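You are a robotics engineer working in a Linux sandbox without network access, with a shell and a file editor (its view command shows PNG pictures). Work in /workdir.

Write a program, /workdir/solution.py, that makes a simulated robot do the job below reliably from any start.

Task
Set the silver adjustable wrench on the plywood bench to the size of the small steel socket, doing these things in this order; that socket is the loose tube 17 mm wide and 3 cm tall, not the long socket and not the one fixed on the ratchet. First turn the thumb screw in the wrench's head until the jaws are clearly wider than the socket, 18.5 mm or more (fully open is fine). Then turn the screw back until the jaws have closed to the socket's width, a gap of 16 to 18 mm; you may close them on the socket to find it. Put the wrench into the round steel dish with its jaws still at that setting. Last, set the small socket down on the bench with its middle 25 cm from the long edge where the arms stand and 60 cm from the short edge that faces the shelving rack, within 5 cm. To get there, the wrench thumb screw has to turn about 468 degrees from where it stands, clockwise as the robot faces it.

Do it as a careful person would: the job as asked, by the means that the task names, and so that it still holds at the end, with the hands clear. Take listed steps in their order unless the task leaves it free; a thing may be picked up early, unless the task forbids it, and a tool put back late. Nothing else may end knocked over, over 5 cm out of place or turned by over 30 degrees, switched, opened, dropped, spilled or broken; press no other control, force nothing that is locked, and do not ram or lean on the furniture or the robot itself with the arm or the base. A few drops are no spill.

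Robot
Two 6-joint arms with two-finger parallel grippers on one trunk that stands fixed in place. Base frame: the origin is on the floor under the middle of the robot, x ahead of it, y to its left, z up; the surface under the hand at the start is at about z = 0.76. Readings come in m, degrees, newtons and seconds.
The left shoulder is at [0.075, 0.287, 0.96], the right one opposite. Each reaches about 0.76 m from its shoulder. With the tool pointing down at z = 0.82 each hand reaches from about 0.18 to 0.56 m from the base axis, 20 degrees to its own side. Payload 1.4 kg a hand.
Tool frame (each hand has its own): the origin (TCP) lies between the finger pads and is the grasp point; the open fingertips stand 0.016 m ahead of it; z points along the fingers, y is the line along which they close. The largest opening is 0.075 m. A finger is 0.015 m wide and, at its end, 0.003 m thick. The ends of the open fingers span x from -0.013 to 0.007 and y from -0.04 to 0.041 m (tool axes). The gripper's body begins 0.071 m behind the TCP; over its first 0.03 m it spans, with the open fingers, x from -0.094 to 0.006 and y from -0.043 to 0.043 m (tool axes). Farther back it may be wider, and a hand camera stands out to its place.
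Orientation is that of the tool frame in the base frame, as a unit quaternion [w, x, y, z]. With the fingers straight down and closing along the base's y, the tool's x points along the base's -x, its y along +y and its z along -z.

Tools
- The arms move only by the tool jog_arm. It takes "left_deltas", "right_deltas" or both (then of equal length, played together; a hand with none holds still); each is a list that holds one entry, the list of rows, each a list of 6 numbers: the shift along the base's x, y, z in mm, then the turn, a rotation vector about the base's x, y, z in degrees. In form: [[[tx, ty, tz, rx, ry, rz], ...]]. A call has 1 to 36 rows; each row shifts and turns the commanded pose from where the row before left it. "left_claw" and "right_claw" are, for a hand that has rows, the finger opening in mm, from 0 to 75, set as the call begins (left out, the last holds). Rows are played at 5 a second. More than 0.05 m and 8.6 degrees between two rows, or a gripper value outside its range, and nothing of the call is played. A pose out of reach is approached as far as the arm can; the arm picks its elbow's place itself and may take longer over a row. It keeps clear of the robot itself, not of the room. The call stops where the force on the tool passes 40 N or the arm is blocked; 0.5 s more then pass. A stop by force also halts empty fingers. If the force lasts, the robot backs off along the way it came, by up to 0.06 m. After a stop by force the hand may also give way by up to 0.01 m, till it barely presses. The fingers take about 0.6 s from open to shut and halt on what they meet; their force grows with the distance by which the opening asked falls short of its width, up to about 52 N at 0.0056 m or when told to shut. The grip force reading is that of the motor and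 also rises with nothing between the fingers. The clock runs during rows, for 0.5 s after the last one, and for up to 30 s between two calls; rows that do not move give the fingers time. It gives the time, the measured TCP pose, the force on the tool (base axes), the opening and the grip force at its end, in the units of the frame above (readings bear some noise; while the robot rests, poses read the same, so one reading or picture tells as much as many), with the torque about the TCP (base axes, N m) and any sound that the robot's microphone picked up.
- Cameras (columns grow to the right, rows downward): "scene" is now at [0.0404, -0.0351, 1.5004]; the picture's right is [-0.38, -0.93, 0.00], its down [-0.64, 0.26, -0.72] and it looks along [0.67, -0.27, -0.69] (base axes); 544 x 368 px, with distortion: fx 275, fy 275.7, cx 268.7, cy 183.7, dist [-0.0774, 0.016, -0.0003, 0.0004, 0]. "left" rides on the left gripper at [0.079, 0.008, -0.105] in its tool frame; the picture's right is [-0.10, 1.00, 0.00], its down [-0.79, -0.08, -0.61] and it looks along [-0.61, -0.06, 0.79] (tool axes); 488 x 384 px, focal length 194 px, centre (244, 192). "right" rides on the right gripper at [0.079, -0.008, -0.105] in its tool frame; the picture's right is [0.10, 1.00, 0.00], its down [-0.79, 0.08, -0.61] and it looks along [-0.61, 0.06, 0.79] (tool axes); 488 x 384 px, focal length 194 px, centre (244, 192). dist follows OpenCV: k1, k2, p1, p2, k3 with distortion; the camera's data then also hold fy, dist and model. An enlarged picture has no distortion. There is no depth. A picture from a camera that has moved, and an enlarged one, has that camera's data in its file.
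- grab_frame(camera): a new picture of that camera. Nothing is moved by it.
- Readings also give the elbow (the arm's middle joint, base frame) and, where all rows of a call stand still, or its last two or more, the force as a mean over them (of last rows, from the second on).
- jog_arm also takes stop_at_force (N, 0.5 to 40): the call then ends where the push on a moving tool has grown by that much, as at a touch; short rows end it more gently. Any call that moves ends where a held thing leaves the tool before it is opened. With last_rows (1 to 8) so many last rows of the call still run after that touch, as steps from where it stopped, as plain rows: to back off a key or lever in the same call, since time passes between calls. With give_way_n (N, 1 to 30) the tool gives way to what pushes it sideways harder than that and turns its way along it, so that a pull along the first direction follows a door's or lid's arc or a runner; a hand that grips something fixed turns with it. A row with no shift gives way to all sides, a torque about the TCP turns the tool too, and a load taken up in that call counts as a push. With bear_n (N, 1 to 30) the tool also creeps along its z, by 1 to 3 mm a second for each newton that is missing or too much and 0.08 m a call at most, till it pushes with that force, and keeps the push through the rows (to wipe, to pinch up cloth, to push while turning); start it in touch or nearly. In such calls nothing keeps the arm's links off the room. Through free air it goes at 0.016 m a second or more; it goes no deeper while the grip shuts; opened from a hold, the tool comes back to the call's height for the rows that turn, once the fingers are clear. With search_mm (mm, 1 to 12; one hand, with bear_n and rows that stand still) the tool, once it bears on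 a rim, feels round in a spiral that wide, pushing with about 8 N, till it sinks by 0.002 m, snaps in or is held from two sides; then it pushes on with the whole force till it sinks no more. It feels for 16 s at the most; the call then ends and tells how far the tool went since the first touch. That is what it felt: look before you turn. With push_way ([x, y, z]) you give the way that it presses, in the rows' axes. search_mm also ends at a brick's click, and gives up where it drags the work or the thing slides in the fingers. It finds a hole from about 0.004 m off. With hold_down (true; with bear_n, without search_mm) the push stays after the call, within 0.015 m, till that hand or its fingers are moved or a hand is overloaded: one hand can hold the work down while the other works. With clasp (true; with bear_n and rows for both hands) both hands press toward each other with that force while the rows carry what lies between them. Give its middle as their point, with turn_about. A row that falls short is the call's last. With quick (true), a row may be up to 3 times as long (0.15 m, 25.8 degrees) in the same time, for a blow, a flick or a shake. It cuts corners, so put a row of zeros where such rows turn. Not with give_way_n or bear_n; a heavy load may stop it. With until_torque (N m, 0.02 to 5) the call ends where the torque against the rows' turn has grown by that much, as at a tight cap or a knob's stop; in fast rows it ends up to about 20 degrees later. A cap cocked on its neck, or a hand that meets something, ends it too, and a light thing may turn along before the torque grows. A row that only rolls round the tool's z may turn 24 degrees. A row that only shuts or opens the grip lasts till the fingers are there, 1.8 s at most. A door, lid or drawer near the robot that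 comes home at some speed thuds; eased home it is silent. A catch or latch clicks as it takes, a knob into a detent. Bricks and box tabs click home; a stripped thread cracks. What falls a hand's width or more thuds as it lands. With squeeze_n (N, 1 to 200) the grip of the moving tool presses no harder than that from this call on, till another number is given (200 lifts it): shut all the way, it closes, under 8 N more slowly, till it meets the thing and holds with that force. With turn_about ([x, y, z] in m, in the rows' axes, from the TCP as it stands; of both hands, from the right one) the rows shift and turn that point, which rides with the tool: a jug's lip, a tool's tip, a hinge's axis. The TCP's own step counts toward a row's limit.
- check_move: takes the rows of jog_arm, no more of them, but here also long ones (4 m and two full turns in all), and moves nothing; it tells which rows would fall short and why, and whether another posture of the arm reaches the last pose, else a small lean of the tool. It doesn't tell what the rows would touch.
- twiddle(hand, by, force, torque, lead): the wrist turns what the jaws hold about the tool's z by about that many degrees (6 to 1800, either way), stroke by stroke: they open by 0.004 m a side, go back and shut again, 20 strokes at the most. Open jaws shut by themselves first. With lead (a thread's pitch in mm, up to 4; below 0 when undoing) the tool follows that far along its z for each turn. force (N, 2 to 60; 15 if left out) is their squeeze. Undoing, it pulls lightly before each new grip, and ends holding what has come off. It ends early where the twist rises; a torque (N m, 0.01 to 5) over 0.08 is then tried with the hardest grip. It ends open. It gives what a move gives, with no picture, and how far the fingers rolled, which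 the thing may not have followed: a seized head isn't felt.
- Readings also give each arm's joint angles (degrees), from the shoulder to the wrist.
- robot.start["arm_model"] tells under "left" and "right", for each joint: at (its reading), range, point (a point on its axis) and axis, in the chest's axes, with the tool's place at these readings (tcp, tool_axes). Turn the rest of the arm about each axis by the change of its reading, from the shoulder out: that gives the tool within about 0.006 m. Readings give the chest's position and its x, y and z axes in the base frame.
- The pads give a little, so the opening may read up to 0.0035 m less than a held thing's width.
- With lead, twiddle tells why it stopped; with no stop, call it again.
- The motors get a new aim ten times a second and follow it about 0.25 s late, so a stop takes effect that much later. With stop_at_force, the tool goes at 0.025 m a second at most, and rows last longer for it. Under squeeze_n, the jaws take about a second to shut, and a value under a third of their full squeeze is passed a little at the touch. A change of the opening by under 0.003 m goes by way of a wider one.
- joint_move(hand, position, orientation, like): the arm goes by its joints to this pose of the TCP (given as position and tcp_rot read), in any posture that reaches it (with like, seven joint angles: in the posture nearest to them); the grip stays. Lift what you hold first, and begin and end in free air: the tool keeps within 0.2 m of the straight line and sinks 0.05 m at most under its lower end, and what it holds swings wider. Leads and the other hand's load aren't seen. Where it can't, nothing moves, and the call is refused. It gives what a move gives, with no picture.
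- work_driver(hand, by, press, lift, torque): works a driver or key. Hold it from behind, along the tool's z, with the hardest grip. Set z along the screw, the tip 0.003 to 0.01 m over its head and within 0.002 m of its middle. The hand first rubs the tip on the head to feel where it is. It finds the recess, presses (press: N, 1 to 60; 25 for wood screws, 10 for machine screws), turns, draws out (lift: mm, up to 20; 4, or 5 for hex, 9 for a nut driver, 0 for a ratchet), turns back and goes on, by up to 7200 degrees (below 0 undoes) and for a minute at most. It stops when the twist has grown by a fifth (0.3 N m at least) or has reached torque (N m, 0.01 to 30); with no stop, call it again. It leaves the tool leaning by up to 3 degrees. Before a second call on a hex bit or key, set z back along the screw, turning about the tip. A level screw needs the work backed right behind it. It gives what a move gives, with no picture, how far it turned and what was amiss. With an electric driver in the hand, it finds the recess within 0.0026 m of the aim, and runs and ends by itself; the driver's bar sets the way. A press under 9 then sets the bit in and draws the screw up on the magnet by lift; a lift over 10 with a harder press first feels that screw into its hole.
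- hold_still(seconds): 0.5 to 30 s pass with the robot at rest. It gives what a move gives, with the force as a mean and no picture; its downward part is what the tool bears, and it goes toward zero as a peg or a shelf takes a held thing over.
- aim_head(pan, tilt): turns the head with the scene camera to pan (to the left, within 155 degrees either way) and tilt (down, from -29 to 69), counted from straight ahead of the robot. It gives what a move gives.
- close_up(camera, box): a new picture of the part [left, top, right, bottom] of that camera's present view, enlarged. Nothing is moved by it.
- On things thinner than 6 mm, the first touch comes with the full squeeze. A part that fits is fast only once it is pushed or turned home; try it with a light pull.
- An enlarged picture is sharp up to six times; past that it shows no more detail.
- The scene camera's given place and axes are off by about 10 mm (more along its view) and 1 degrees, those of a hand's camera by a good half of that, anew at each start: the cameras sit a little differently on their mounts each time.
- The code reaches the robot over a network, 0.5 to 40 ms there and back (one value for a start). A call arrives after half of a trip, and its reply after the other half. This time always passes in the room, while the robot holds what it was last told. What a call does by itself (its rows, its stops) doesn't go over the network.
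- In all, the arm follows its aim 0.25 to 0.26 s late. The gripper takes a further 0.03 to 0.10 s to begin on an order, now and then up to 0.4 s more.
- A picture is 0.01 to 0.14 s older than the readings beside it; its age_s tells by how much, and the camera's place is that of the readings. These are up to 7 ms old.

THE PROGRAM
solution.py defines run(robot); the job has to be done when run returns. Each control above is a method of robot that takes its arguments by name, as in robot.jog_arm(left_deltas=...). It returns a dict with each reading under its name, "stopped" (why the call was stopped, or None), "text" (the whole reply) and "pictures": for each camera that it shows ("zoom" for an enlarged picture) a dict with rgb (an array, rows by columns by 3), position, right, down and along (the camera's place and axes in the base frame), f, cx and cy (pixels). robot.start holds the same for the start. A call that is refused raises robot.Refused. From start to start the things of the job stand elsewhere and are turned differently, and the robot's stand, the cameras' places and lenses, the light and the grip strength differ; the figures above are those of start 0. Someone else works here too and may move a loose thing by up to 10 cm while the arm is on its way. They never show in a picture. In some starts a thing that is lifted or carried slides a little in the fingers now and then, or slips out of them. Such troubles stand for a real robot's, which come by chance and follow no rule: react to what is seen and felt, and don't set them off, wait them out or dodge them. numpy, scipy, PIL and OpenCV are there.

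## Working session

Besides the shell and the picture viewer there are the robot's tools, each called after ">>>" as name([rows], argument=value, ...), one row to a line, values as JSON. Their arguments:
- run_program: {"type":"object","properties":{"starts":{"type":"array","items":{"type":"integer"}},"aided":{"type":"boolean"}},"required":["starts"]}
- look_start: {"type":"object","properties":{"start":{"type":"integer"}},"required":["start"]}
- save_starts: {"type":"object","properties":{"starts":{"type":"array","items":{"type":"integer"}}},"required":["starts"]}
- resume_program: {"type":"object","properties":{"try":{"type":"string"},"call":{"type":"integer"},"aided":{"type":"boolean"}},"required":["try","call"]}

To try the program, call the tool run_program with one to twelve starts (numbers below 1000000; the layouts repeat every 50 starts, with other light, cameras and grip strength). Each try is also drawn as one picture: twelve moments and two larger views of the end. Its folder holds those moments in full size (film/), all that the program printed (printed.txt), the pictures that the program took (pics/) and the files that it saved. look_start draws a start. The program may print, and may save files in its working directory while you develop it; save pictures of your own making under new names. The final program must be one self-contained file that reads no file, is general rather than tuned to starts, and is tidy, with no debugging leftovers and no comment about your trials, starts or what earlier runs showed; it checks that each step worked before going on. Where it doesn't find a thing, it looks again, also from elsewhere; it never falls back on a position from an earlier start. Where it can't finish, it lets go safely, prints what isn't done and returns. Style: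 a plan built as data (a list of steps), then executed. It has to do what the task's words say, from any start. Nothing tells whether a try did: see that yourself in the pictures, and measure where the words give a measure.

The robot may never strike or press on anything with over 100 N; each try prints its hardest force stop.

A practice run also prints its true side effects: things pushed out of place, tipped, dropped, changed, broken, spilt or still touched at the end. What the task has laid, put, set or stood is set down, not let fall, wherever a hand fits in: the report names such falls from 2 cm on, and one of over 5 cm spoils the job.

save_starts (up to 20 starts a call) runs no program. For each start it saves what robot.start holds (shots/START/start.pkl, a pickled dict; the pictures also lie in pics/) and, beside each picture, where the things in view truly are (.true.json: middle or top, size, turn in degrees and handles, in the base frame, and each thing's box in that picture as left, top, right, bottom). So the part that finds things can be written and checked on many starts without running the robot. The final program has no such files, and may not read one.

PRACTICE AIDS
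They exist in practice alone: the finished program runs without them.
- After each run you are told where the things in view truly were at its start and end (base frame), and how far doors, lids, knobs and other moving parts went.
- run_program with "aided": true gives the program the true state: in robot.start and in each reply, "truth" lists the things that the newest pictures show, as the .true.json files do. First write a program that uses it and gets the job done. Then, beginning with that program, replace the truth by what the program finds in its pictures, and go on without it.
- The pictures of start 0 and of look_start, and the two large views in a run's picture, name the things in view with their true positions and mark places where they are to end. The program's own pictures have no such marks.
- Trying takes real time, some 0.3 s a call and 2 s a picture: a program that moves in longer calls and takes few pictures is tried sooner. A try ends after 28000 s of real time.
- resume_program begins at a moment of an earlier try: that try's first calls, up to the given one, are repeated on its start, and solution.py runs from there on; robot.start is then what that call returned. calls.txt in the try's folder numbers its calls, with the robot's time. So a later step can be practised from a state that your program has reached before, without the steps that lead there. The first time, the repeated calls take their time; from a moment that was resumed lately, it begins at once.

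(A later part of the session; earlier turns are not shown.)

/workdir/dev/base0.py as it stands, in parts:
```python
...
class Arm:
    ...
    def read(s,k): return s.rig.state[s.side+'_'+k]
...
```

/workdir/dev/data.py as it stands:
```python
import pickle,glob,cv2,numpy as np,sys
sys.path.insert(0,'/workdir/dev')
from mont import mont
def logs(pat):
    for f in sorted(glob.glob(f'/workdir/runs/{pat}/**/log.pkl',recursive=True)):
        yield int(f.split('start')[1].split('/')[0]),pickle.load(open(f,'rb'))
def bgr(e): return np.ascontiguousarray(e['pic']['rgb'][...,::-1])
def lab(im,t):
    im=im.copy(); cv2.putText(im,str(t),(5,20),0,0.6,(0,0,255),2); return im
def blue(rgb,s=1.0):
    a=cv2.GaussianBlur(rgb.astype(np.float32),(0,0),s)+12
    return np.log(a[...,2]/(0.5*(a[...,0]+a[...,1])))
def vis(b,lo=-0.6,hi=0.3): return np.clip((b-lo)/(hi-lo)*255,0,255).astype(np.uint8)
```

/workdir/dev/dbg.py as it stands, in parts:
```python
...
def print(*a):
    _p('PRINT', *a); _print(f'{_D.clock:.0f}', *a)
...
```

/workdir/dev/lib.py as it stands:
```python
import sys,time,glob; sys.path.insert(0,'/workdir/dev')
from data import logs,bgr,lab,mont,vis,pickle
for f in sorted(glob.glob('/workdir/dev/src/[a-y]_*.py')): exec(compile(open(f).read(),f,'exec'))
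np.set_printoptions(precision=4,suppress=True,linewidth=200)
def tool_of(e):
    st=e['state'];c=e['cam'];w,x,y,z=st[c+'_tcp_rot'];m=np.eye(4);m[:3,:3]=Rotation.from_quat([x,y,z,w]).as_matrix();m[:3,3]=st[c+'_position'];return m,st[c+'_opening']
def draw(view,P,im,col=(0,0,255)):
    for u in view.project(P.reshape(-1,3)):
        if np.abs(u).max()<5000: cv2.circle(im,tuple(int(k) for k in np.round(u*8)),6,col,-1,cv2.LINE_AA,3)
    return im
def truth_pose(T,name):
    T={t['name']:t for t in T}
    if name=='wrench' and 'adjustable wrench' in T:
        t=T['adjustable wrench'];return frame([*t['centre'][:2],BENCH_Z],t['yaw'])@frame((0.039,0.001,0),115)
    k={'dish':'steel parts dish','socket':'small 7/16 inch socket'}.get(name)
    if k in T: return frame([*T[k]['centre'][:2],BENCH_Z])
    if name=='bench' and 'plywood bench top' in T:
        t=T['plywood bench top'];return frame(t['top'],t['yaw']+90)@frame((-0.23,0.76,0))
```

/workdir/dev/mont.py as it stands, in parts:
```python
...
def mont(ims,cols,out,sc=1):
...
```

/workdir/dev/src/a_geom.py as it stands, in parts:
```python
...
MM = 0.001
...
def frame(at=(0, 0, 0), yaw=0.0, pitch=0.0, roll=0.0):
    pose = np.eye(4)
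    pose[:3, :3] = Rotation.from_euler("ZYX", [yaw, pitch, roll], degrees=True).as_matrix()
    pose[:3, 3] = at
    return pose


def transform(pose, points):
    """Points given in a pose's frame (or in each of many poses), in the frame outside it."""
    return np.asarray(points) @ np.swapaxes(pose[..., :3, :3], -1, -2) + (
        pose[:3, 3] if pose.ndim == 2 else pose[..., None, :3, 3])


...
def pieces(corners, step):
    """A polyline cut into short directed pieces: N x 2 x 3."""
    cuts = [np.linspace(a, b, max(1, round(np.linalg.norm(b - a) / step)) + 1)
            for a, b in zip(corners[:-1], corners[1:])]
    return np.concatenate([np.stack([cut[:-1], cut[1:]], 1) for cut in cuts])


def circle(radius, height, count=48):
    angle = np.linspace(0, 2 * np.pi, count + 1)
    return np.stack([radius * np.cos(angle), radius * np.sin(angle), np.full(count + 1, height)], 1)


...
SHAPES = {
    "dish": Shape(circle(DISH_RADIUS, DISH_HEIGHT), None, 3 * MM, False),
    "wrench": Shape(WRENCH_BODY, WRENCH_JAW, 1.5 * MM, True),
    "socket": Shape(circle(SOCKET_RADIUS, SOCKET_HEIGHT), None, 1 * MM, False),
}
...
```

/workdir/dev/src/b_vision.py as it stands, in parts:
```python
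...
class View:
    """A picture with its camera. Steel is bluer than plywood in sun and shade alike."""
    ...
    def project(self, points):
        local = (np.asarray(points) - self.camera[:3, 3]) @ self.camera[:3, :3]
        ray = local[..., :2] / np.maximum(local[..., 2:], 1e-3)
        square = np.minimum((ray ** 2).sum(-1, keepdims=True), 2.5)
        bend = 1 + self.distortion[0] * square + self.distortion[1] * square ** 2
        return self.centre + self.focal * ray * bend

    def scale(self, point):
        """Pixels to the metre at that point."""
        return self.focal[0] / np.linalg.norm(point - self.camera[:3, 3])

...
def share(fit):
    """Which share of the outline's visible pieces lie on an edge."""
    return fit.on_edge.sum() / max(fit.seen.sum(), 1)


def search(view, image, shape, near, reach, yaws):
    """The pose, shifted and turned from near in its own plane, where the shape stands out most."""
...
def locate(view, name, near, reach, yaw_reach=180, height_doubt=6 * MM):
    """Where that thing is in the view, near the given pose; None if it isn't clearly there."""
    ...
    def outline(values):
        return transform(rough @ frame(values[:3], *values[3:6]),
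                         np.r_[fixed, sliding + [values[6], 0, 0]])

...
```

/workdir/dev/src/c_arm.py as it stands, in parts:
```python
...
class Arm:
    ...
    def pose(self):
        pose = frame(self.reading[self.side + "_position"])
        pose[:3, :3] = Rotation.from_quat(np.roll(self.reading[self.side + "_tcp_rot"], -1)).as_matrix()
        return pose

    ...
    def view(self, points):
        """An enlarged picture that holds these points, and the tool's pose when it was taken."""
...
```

View /workdir/dev/m.png

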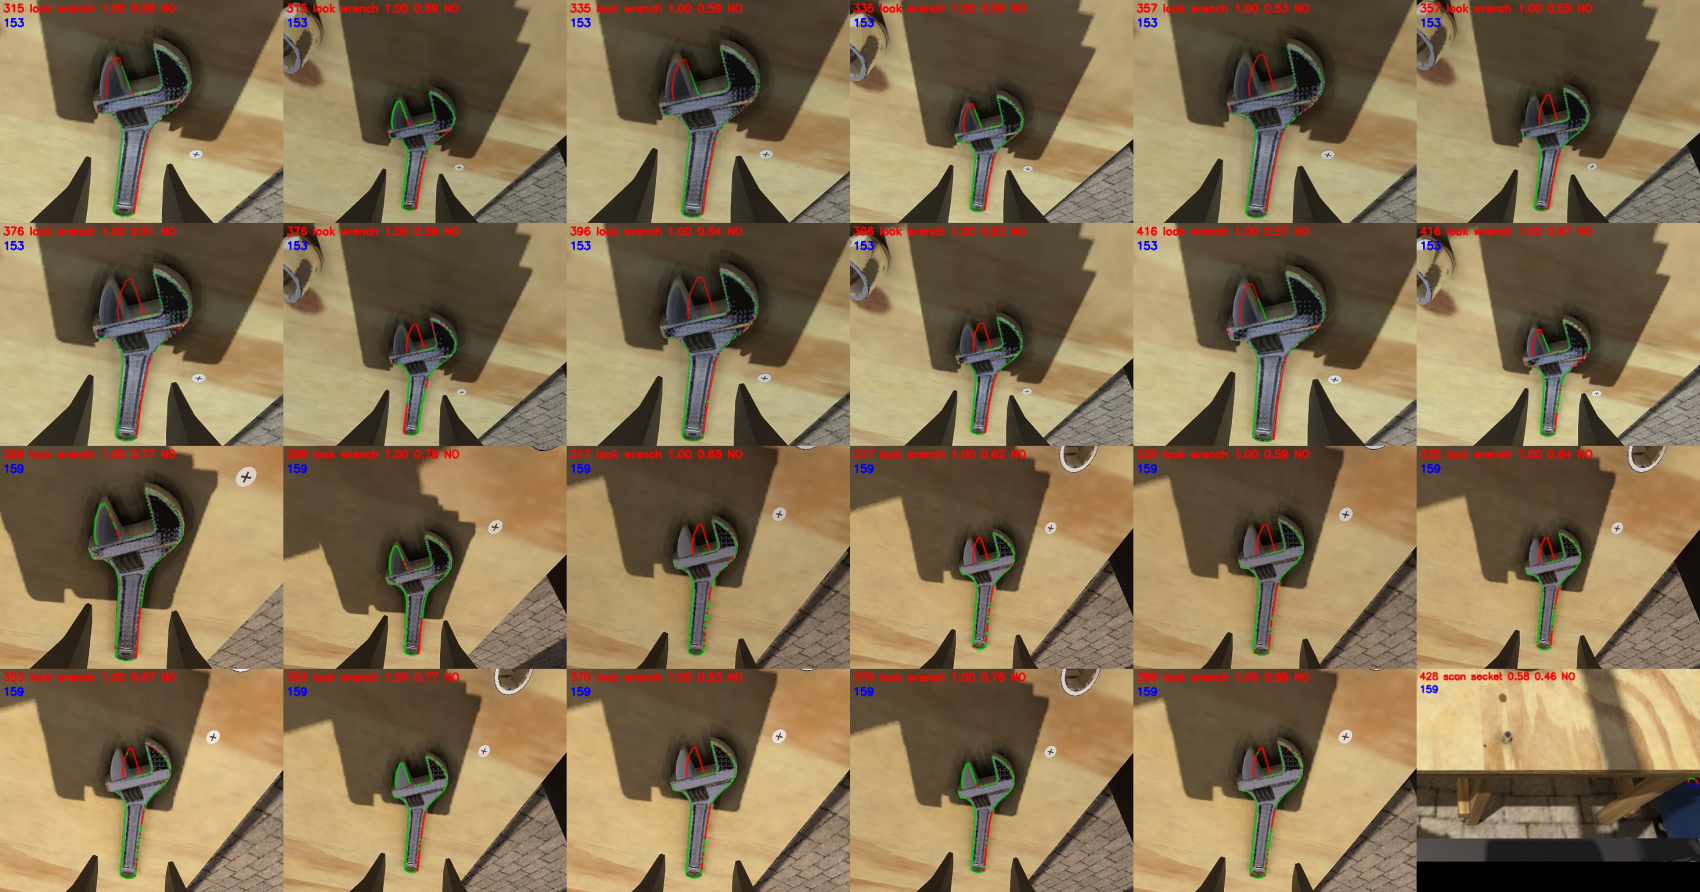

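```bash
cd /workdir; cat > dev/raw.py <<'EOF'
exec(open('/workdir/dev/lib.py').read())
def raws(pat,who=None,name=None):
    for f in sorted(glob.glob(f'/workdir/runs/{pat}/**/shots.pkl',recursive=True)):
        s=f.split('start')[1].split('/')[0]
        for r in pickle.load(open(f,'rb'))[1]:
            if (who is None or r[0]==who) and (name is None or r[1]==name):
                yield s,r
def mkview(r):
    v=View(r[2]);v.camera=r[3];v.clear=r[4].astype(np.float32);v.rgb=r[2]['rgb'];return v
_fo=fit_outline; FITS=[]
def fit_outline(view,image,outline,*a):
    f=_fo(view,image,outline,*a);FITS.append((f,outline(f.values).mean(1)));return f
def best(): return max(FITS,key=lambda f:f[0].on_edge.sum())
def show(view,k=2,img=None):
    im=np.ascontiguousarray(view.rgb[...,::-1]) if img is None else img
    im=cv2.resize(im,None,fx=k,fy=k,interpolation=cv2.INTER_CUBIC)
    if FITS:
        f,P=best()
        for u,g,s in zip(view.project(P),f.on_edge,f.seen):
            if abs(u).max()<3000: cv2.circle(im,tuple(int(q) for q in np.round(((u+0.5)*k-0.5)*8)),8,(0,200,0) if g else (0,0,255) if s else (255,0,0),-1,cv2.LINE_AA,3)
    return im
EOF
cat > dev/t6.py <<'EOF'
exec(open('/workdir/dev/raw.py').read())
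ims=[]
for s,r in list(raws('016_start153','look','wrench'))[-2:-1]+list(raws('016_start159','look','wrench'))[-5:-4]:
    v=mkview(r);FITS.clear();x=locate(v,'wrench',r[5],r[6],15);f=best()[0];print(x is None,share(f),f.values*[1e3,1e3,1e3,1,1,1,1e3])
    ims.append(show(v,2)[:,200:800]);st=cv2.cvtColor(np.clip((v.steel+0.6)*255/0.8,0,255).astype(np.uint8),cv2.COLOR_GRAY2BGR);ims.append(show(v,2,st)[:,200:800])
mont(ims,2,'/workdir/dev/m.png',1)
EOF
python3 dev/t6.py
```

```text
True 0.6838235294117647 [-2.377  -4.2165  4.1591  0.4315  3.1499  0.7801 17.504 ]
True 0.7904411764705882 [-0.1272 -0.666   1.6435  1.4568  2.0263  0.822  16.7868]
```

View /workdir/dev/m.png

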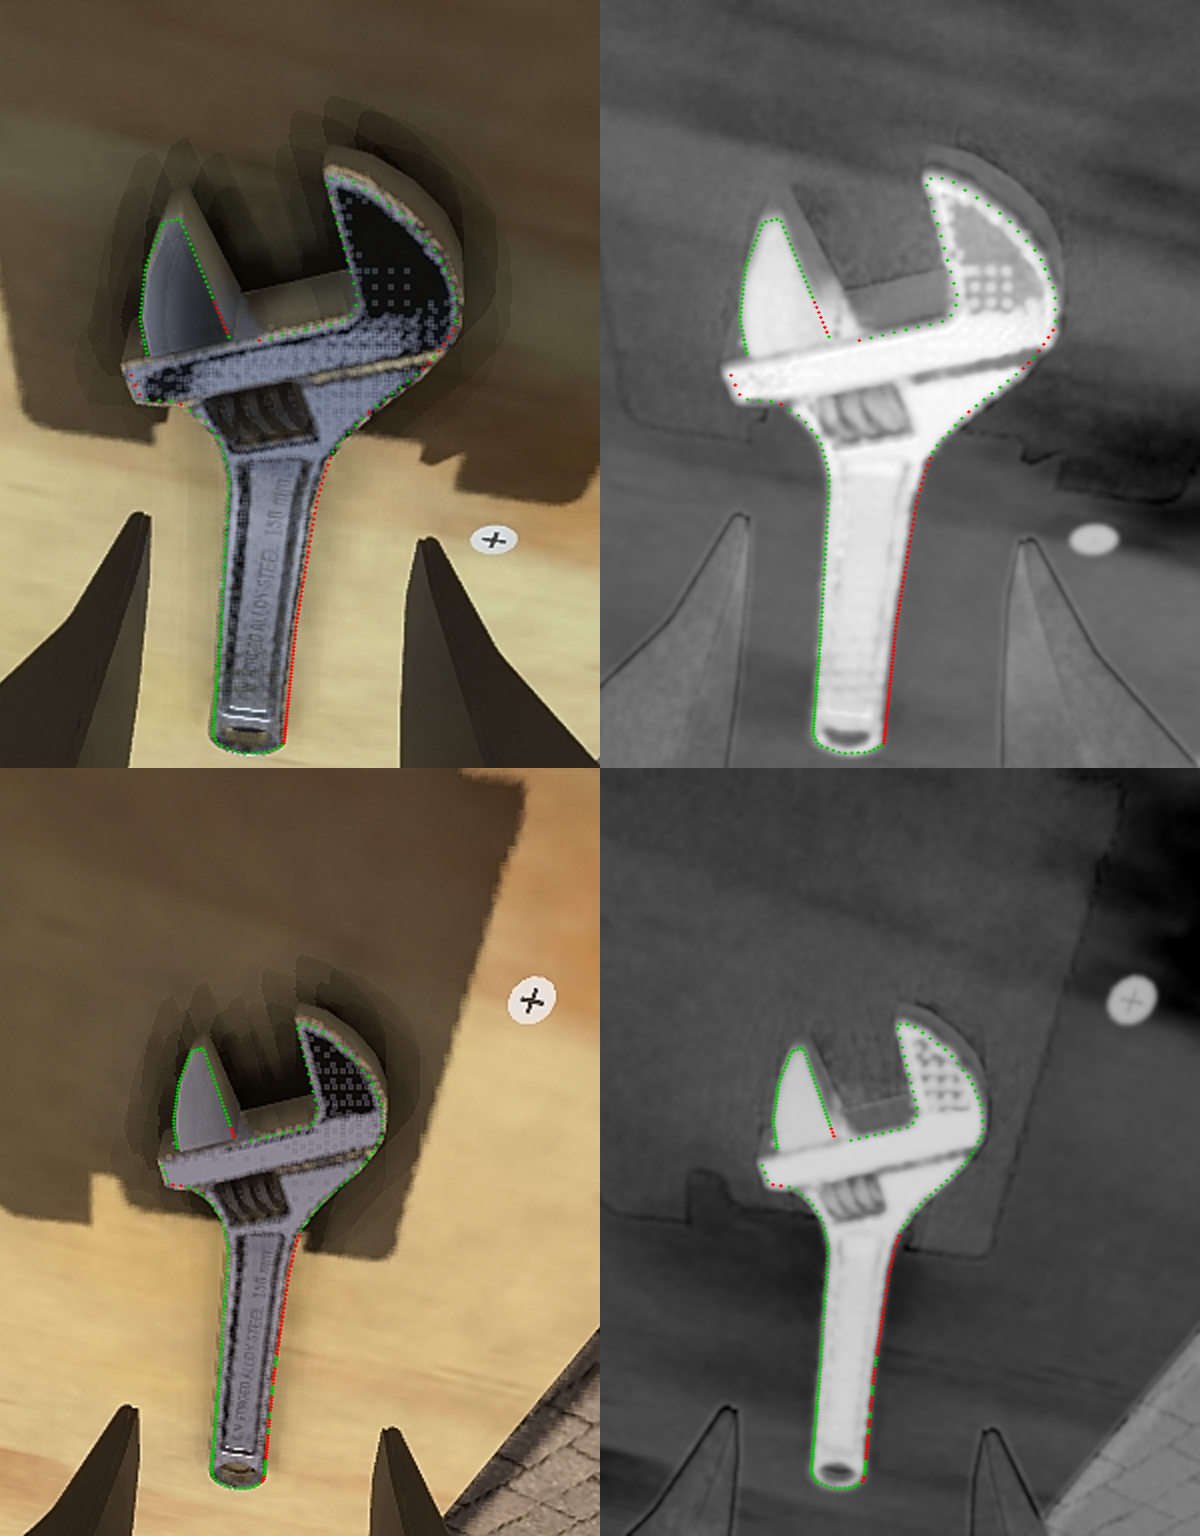

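```bash
cd /workdir; nproc; cat > dev/t7.py <<'EOF'
exec(open('/workdir/dev/raw.py').read())
from collections import defaultdict
from multiprocessing import Pool
R=[(s,r) for s,r in raws('016_*','inspect')]
print(len(R))
def job(i):
    s,r=R[i];v=mkview(r);FITS.clear();x=locate(v,'wrench',r[5],r[6],12);f=best()[0]
    return s,r[7],(x.gap*1000 if x and x.gap else np.nan),share(f),(x.pose[2,3]-r[5][2,3])*1000 if x else np.nan
with Pool() as p: out=p.map(job,range(len(R)))
D=defaultdict(list)
for o in out: D[o[0]].append(o[1:])
for s,a in D.items():
    a=np.array(a);e=a[:,1]-a[:,0];print(s,len(a),f'bias {np.nanmean(e):+.2f} sd {np.nanstd(e):.2f} near17 {np.nanmean(e[abs(a[:,0]-17)<0.8]):+.2f} near20 {np.nanmean(e[a[:,0]>19]):+.2f} share {a[:,2].min():.2f} {a[:,2].mean():.2f} miss {np.isnan(e).sum()}')
ims=[]
for s in D:
    r=[r for q,r in R if q==s][-1];v=mkview(r);FITS.clear();x=locate(v,'wrench',r[5],r[6],12);im=show(v,1.5)[60:560,120:620].copy();cv2.putText(im,f'{s} {x.gap*1000-r[7]:+.2f}',(5,25),0,0.8,(0,0,255),2);ims.append(im)
mont(ims,4,'/workdir/dev/m.png',1)
EOF
time python3 dev/t7.py
```

```text
2
364
122 78 bias -0.04 sd 0.04 near17 -0.03 near20 -0.04 share 0.96 0.97 miss 0
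150 24 bias -0.19 sd 0.07 near17 -0.16 near20 -0.25 share 0.95 0.97 miss 0
151 23 bias +0.51 sd 0.17 near17 +0.55 near20 +0.46 share 0.96 0.99 miss 0
153 56 bias +0.16 sd 0.05 near17 +0.16 near20 +0.16 share 0.96 0.98 miss 0
159 44 bias +0.65 sd 0.05 near17 +0.64 near20 +0.66 share 0.95 0.96 miss 0
161 31 bias +0.57 sd 0.09 near17 +0.55 near20 +0.58 share 0.98 1.00 miss 0
166 34 bias -0.29 sd 0.06 near17 -0.23 near20 -0.33 share 0.95 0.98 miss 0
180 25 bias +0.30 sd 0.06 near17 +0.30 near20 +0.28 share 0.99 1.00 miss 0
193 25 bias +0.39 sd 0.07 near17 +0.37 near20 +0.43 share 0.97 0.99 miss 0
199 24 bias +0.52 sd 0.06 near17 +0.52 near20 +0.53 share 0.99 1.00 miss 0
real	0m27.049s
user	0m47.724s
sys	0m0.859s
```

View /workdir/dev/m.png

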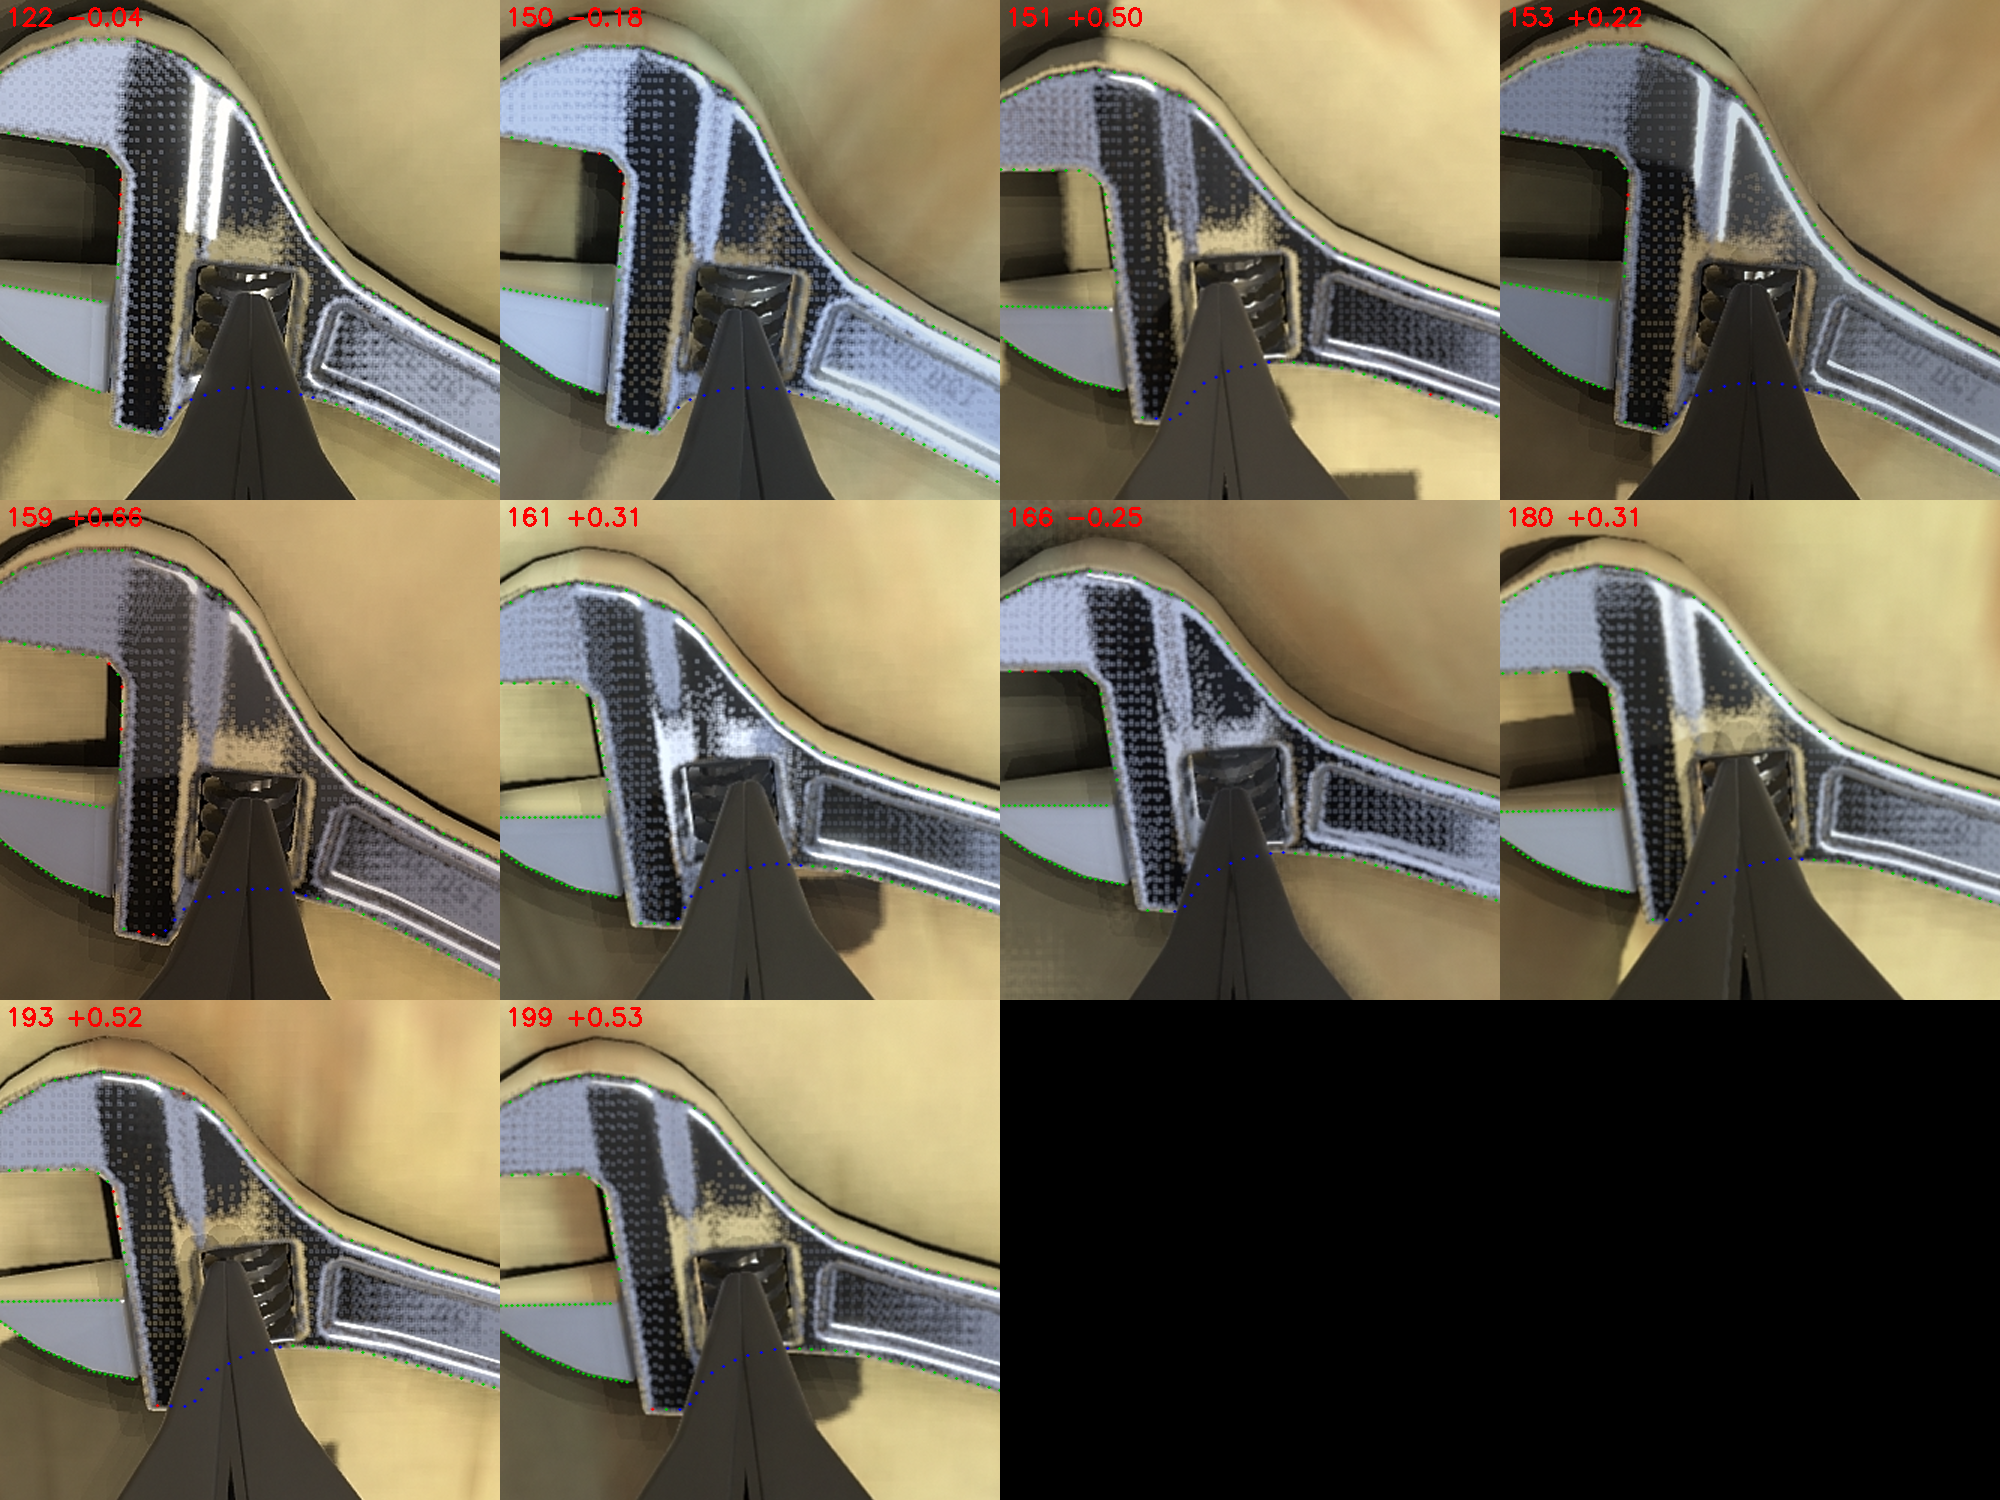

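```bash
cd /workdir; cat > dev/t8.py <<'EOF'
exec(open('/workdir/dev/raw.py').read())
from collections import defaultdict
from multiprocessing import Pool
cv2.setNumThreads(1)
R=defaultdict(list)
for s,r in raws('016_*','inspect'): R[s].append(r)
R=[(s,r) for s,a in R.items() for r in a[::max(1,len(a)//6)]]
def variants(rgb):
    rgb=rgb.astype(np.float32);G=lambda a,s:cv2.GaussianBlur(a,(0,0),s)
    warm,blue=rgb[...,:2].mean(2)+12,rgb[...,2]+12
    k=np.median(blue/warm)
    yield 'log',np.log(G(blue,1)/G(warm,1))
    yield 'logblur',G(np.log(blue/warm),1)
    for kk in (k,k+0.05,k+0.1):
      for s in (5,12): yield f'lin{kk-k:.2f}_{s}',G(blue-kk*warm,1)/G(blue,s)
    yield 'lin',G(blue-k*warm,1)/100
    w,b=warm**2.2,blue**2.2
    yield 'gam',G(b-k**2.2*w,1)/G(b,8)/1.5
def job(i):
    s,r=R[i];v=mkview(r);o={}
    for n,im in variants(v.rgb):
        v.steel=im.astype(np.float32);FITS.clear();x=locate(v,'wrench',r[5],r[6],12);f=best()[0]
        o[n]=(f.values[6]*1000-r[7],share(f),(x.pose[2,3]-r[5][2,3])*1000 if x else np.nan)
    return s,o
with Pool() as p: out=p.map(job,range(len(R)))
S=sorted({s for s,_ in out});print(' '*12,'   '.join(S))
for n in out[0][1]:
    b=np.array([np.mean([o[n] for q,o in out if q==s],0) for s in S]);al=np.array([o[n] for q,o in out])
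    print(f'{n:11s}',' '.join(f'{x:+.2f}' for x in b[:,0]),f'| mean {b[:,0].mean():+.2f} sd {al[:,0].std():.2f} range {al[:,0].min():+.2f} {al[:,0].max():+.2f} share {al[:,1].min():.2f} {al[:,1].mean():.2f} dz {np.nanmean(al[:,2]):.1f} {np.nanstd(al[:,2]):.1f}')
EOF
time python3 dev/t8.py
```

```text
             122   150   151   153   159   161   166   180   193   199
log         -0.05 -0.19 +0.51 +0.18 +0.66 +0.52 -0.29 +0.31 +0.42 +0.50 | mean +0.26 sd 0.32 range -0.37 +0.84 share 0.95 0.98 dz -0.3 0.8
logblur     +0.11 -0.11 +0.47 +0.23 +0.67 +0.48 -0.16 +0.34 +0.39 +0.49 | mean +0.29 sd 0.26 range -0.22 +0.71 share 0.96 0.99 dz -0.3 0.8
lin0.00_5   +0.25 +0.07 +0.55 +0.45 +0.88 +0.69 -0.05 +0.62 +0.44 +0.41 | mean +0.43 sd 0.29 range -0.11 +1.00 share 0.90 0.96 dz -1.3 1.0
lin0.00_12  +0.36 +0.23 +0.94 +0.70 +1.08 +0.97 +0.12 +0.90 +0.72 +0.96 | mean +0.70 sd 0.35 range -0.00 +1.45 share 0.87 0.94 dz -2.1 1.0
lin0.05_5   +0.24 +0.02 +0.43 +0.46 +0.78 +0.42 -0.07 +0.44 +0.40 +0.37 | mean +0.35 sd 0.24 range -0.15 +0.84 share 0.93 0.97 dz -0.9 0.9
lin0.05_12  +0.39 +0.18 +0.75 +0.65 +0.92 +0.66 +0.05 +0.76 +0.63 +0.71 | mean +0.57 sd 0.29 range -0.09 +1.20 share 0.88 0.95 dz -1.6 1.0
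lin0.10_5   +0.21 -0.01 +0.39 +0.39 +0.69 +0.36 -0.09 +0.33 +0.42 +0.35 | mean +0.30 sd 0.22 range -0.17 +0.76 share 0.94 0.97 dz -0.5 0.8
lin0.10_12  +0.36 +0.14 +0.59 +0.66 +0.81 +0.51 +0.03 +0.60 +0.52 +0.55 | mean +0.48 sd 0.25 range -0.08 +1.03 share 0.92 0.96 dz -1.1 1.0
lin         +0.44 +0.31 +1.08 +1.04 +1.26 +1.40 +0.27 +1.11 +0.88 +1.17 | mean +0.89 sd 0.40 range +0.11 +1.69 share 0.88 0.94 dz -2.8 1.1
gam         +0.55 +0.50 +1.91 +1.58 +2.25 +2.07 +1.50 +1.64 +1.57 +1.97 | mean +1.55 sd 0.64 range +0.30 +2.53 share 0.82 0.93 dz -5.0 1.6
real	0m40.923s
user	1m13.124s
sys	0m0.376s
```

```bash
cd /workdir; cat > dev/t9.py <<'EOF'
exec(open('/workdir/dev/raw.py').read())
ims=[]
for s in ('166','199','150','159'):
    r=list(raws('016_start'+s,'inspect'))[-1][1];v=mkview(r);FITS.clear();x=locate(v,'wrench',r[5],r[6],12)
    print(s,x.gap*1000,r[7],best()[0].values*[1e3,1e3,1e3,1,1,1,1e3],v.scale(x.pose[:3,3])/1000,v.focal,(np.linalg.inv(x.pose)@v.camera)[:3,3])
    im=show(v,3)[100:1000,50:800].copy();cv2.putText(im,f'{s} {x.gap*1000-r[7]:+.2f}',(5,25),0,0.8,(0,0,255),2);ims.append(im)
mont(ims,2,'/workdir/dev/m.png',1)
EOF
python3 dev/t9.py
```

```text
166 17.217264515221547 17.468444444444444 [ 1.8086  2.2323 -0.1326 -0.021   0.0984 -0.0802 17.2173] 5.273528390914342 [854.7 854.7] [-0.0758  0.0082  0.143 ]
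199 16.87505808002284 16.34738888888889 [ 0.3989  0.5219  0.4451  0.0896  0.0029  0.0886 16.8751] 5.290970385933481 [868.1 868.1] [-0.0793  0.005   0.1436]
150 17.142860952758042 17.326777777777775 [ 0.2612  0.7575  0.0029 -0.0543  0.3624 -0.0002 17.1429] 5.76867366040432 [910.4 910.4] [-0.0738 -0.0086  0.1392]
159 17.147139822633992 16.485277777777778 [ 0.6679  0.5974  0.3257 -0.0156  0.0068 -0.1002 17.1471] 5.696413681260274 [878.3 878.3] [-0.0712 -0.0029  0.1367]
```

View /workdir/dev/m.png

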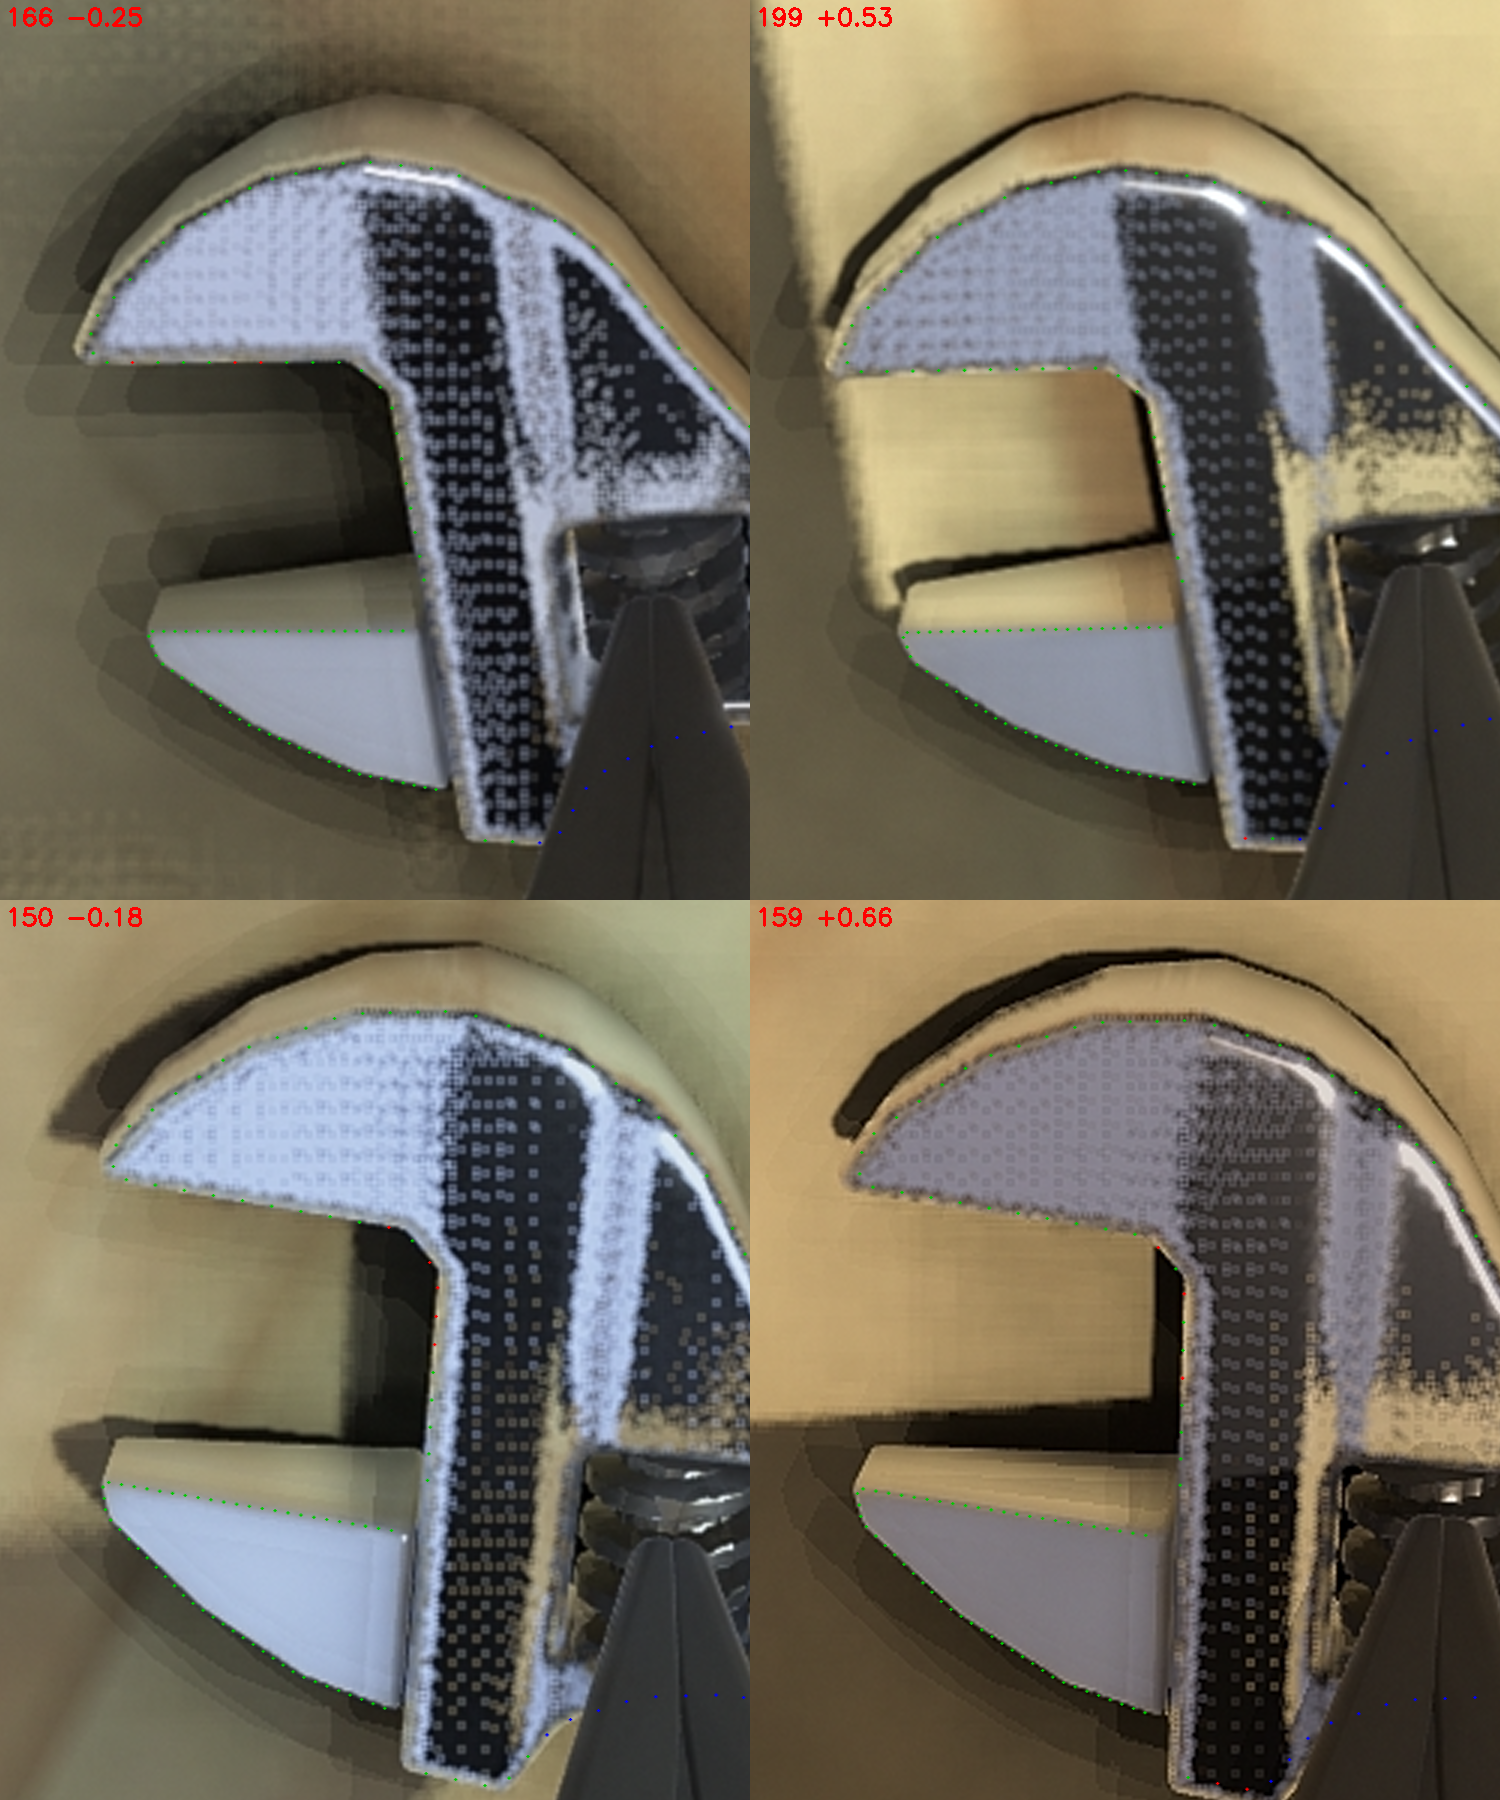

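```bash
cd /workdir; cat > dev/t8.py <<'EOF'
exec(open('/workdir/dev/raw.py').read())
from collections import defaultdict
from multiprocessing import Pool
cv2.setNumThreads(1)
R=defaultdict(list)
for s,r in raws('016_*','inspect'): R[s].append(r)
R=[(s,r) for s,a in R.items() for r in a[::max(1,len(a)//6)]]
def normals(p):
    a=p[:,1]-p[:,0];n=np.stack([a[:,1],-a[:,0],0*a[:,0]],1);return (n/np.linalg.norm(n,axis=1,keepdims=True))[:,None]
def loc(view,near,reach,sw,sj,hd,tilt,share_):
    shape=SHAPES['wrench'];rough=near
    rough=search(view,view.steel,shape,near,reach,np.arange(-12,13,3))
    fixed=pieces(shape.outline,shape.grain);sliding=pieces(shape.jaw,0.7*MM);nf,ns=normals(fixed),normals(sliding)
    def outline(v): return transform(rough@frame(v[:3],*v[3:6]),np.r_[fixed+v[7]*nf,sliding+[v[6],0,0]+(v[8]+share_*v[7])*ns])
    reaches=np.array([4,4,3,3,2,2,1.5,1.5,1,1])*min(shape.grain/1.3,2*MM)
    fits=[fit_outline(view,view.steel,outline,[0,0,0,0,0,0,g,0,0],[0.01,0.01,hd,6,tilt,tilt,0.003,sw,sj],np.maximum(reaches*view.scale(rough[:3,3]),2)) for g in (0.017,0.020)]
    return max(fits,key=lambda f:f.on_edge.sum())
V={'base':(1e-7,1e-7,6e-3,3,0),'body':(5e-4,1e-7,6e-3,3,0),'both':(5e-4,5e-4,6e-3,3,0),'same':(5e-4,1e-7,6e-3,3,1),'body t1':(5e-4,1e-7,6e-3,1,0),'both t1':(5e-4,5e-4,6e-3,1,0)}
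def job(i):
    s,r=R[i];v=mkview(r);o={}
    rgb=v.rgb.astype(np.float32);G=lambda a,s:cv2.GaussianBlur(a,(0,0),s)
    warm,blue=rgb[...,:2].mean(2)+12,rgb[...,2]+12
    for m,im in (('log',v.steel),('lb',G(np.log(blue/warm),1))):
      v.steel=im
      for n,a in V.items():
        f=loc(v,r[5],r[6],*a);o[m+' '+n]=(f.values[6]*1000-r[7],share(f),f.values[2]*1000,f.values[7]*1000,f.values[8]*1000)
    return s,o
with Pool() as p: out=p.map(job,range(len(R)))
S=sorted({s for s,_ in out});print(' '*12,'   '.join(S))
for n in out[0][1]:
    b=np.array([np.mean([o[n] for q,o in out if q==s],0) for s in S]);al=np.array([o[n] for q,o in out])
    print(f'{n:11s}',' '.join(f'{x:+.2f}' for x in b[:,0]),f'| mean {b[:,0].mean():+.2f} sd {al[:,0].std():.2f} range {al[:,0].min():+.2f} {al[:,0].max():+.2f} share {al[:,1].min():.2f} {al[:,1].mean():.2f}')
    if n.endswith('both'):
        for k in (2,3,4): print(' '*11,' '.join(f'{x:+.2f}' for x in b[:,k]))
EOF
time python3 dev/t8.py; grep feel runs/016_*/log.txt
```

```text
             122   150   151   153   159   161   166   180   193   199
log base    -0.04 -0.19 +0.51 +0.18 +0.66 +0.53 -0.29 +0.31 +0.42 +0.51 | mean +0.26 sd 0.32 range -0.37 +0.84 share 0.95 0.98
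log body    -0.08 -0.18 +0.35 +0.09 +0.45 +0.43 -0.24 +0.22 +0.40 +0.56 | mean +0.20 sd 0.29 range -0.35 +0.79 share 0.96 0.98
log both    -0.18 -0.15 +0.26 +0.04 -0.21 +0.27 -0.24 +0.55 +0.15 +0.48 | mean +0.10 sd 0.31 range -0.40 +0.79 share 0.96 0.99
            +0.17 -0.18 +0.84 +0.08 +2.60 +0.89 -0.58 -0.46 +0.49 -0.35
            -0.05 +0.01 -0.08 -0.08 -0.24 -0.08 +0.03 +0.02 -0.06 -0.00
            -0.05 +0.01 -0.03 -0.02 -0.21 -0.06 +0.01 +0.13 -0.09 -0.03
log same    -0.21 -0.15 +0.28 +0.04 -0.22 +0.28 -0.23 +0.62 +0.11 +0.44 | mean +0.10 sd 0.33 range -0.44 +0.98 share 0.96 0.99
log body t1 -0.08 -0.17 +0.43 +0.12 +0.51 +0.45 -0.25 +0.23 +0.42 +0.53 | mean +0.22 sd 0.30 range -0.32 +0.74 share 0.94 0.98
log both t1 -0.15 -0.15 +0.42 +0.09 -0.04 +0.34 -0.25 +0.52 +0.20 +0.50 | mean +0.15 sd 0.31 range -0.38 +0.88 share 0.96 0.99
lb base     +0.11 -0.10 +0.48 +0.23 +0.67 +0.48 -0.16 +0.34 +0.39 +0.49 | mean +0.29 sd 0.26 range -0.22 +0.71 share 0.96 0.99
lb body     -0.00 -0.06 +0.33 +0.11 +0.46 +0.43 -0.14 +0.26 +0.35 +0.48 | mean +0.22 sd 0.24 range -0.21 +0.77 share 0.96 0.99
lb both     -0.23 -0.08 +0.05 -0.08 -0.23 +0.12 -0.19 +0.31 -0.09 +0.21 | mean -0.02 sd 0.21 range -0.40 +0.52 share 0.97 0.99
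            +0.41 -0.42 +1.46 +0.28 +2.36 +1.20 -0.79 +0.12 +1.05 +0.45
            -0.10 +0.02 -0.12 -0.10 -0.22 -0.10 -0.00 -0.03 -0.10 -0.06
            -0.13 -0.01 -0.12 -0.10 -0.27 -0.13 -0.05 +0.03 -0.19 -0.11
lb same     -0.27 -0.11 +0.06 -0.10 -0.27 +0.06 -0.20 +0.37 -0.14 +0.16 | mean -0.04 sd 0.22 range -0.38 +0.61 share 0.97 0.99
lb body t1  +0.02 -0.06 +0.42 +0.15 +0.58 +0.48 -0.14 +0.30 +0.37 +0.49 | mean +0.26 sd 0.25 range -0.20 +0.68 share 0.96 0.99
lb both t1  -0.20 -0.12 +0.11 -0.04 -0.16 +0.16 -0.20 +0.35 -0.01 +0.24 | mean +0.01 sd 0.22 range -0.37 +0.60 share 0.96 0.99
runs/016_start122/log.txt:  66.2 #53 feel right [ 1.5 -0.1 -2.4]
runs/016_start122/log.txt: 125.7 #110 feel right [ 0.2 -0.  -0.3]
runs/016_start122/log.txt: 174.2 #155 feel right [-0.  0.  0.]
runs/016_start122/log.txt: 369.6 #351 feel right [ 0.3 -0.  -0.5]
runs/016_start122/log.txt: 402.2 #380 feel right [ 0.1 -0.  -0.2]
runs/016_start150/log.txt:  85.7 #60 feel right [ 1.3 -0.2 -2. ]
runs/016_start151/log.txt:  69.6 #54 feel left [ 3.7  0.2 -5.6]
runs/016_start153/log.txt:  72.3 #56 feel right [ 1.8 -0.2 -2.7]
runs/016_start159/log.txt:  86.7 #61 feel right [ 3.2 -0.1 -4.4]
runs/016_start161/log.txt:  28.9 #25 feel left [ 3.9  0.3 -5.8]
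runs/016_start166/log.txt:  29.1 #25 feel left [ 1.7  0.1 -2.5]
runs/016_start180/log.txt:  67.9 #55 feel left [ 2.7  0.1 -4.3]
runs/016_start193/log.txt:  64.8 #53 feel left [ 3.6  0.2 -4.9]
runs/016_start199/log.txt:  62.8 #53 feel left [ 3.2  0.2 -4.4]
real	0m34.269s
user	1m1.755s
sys	0m0.362s
```

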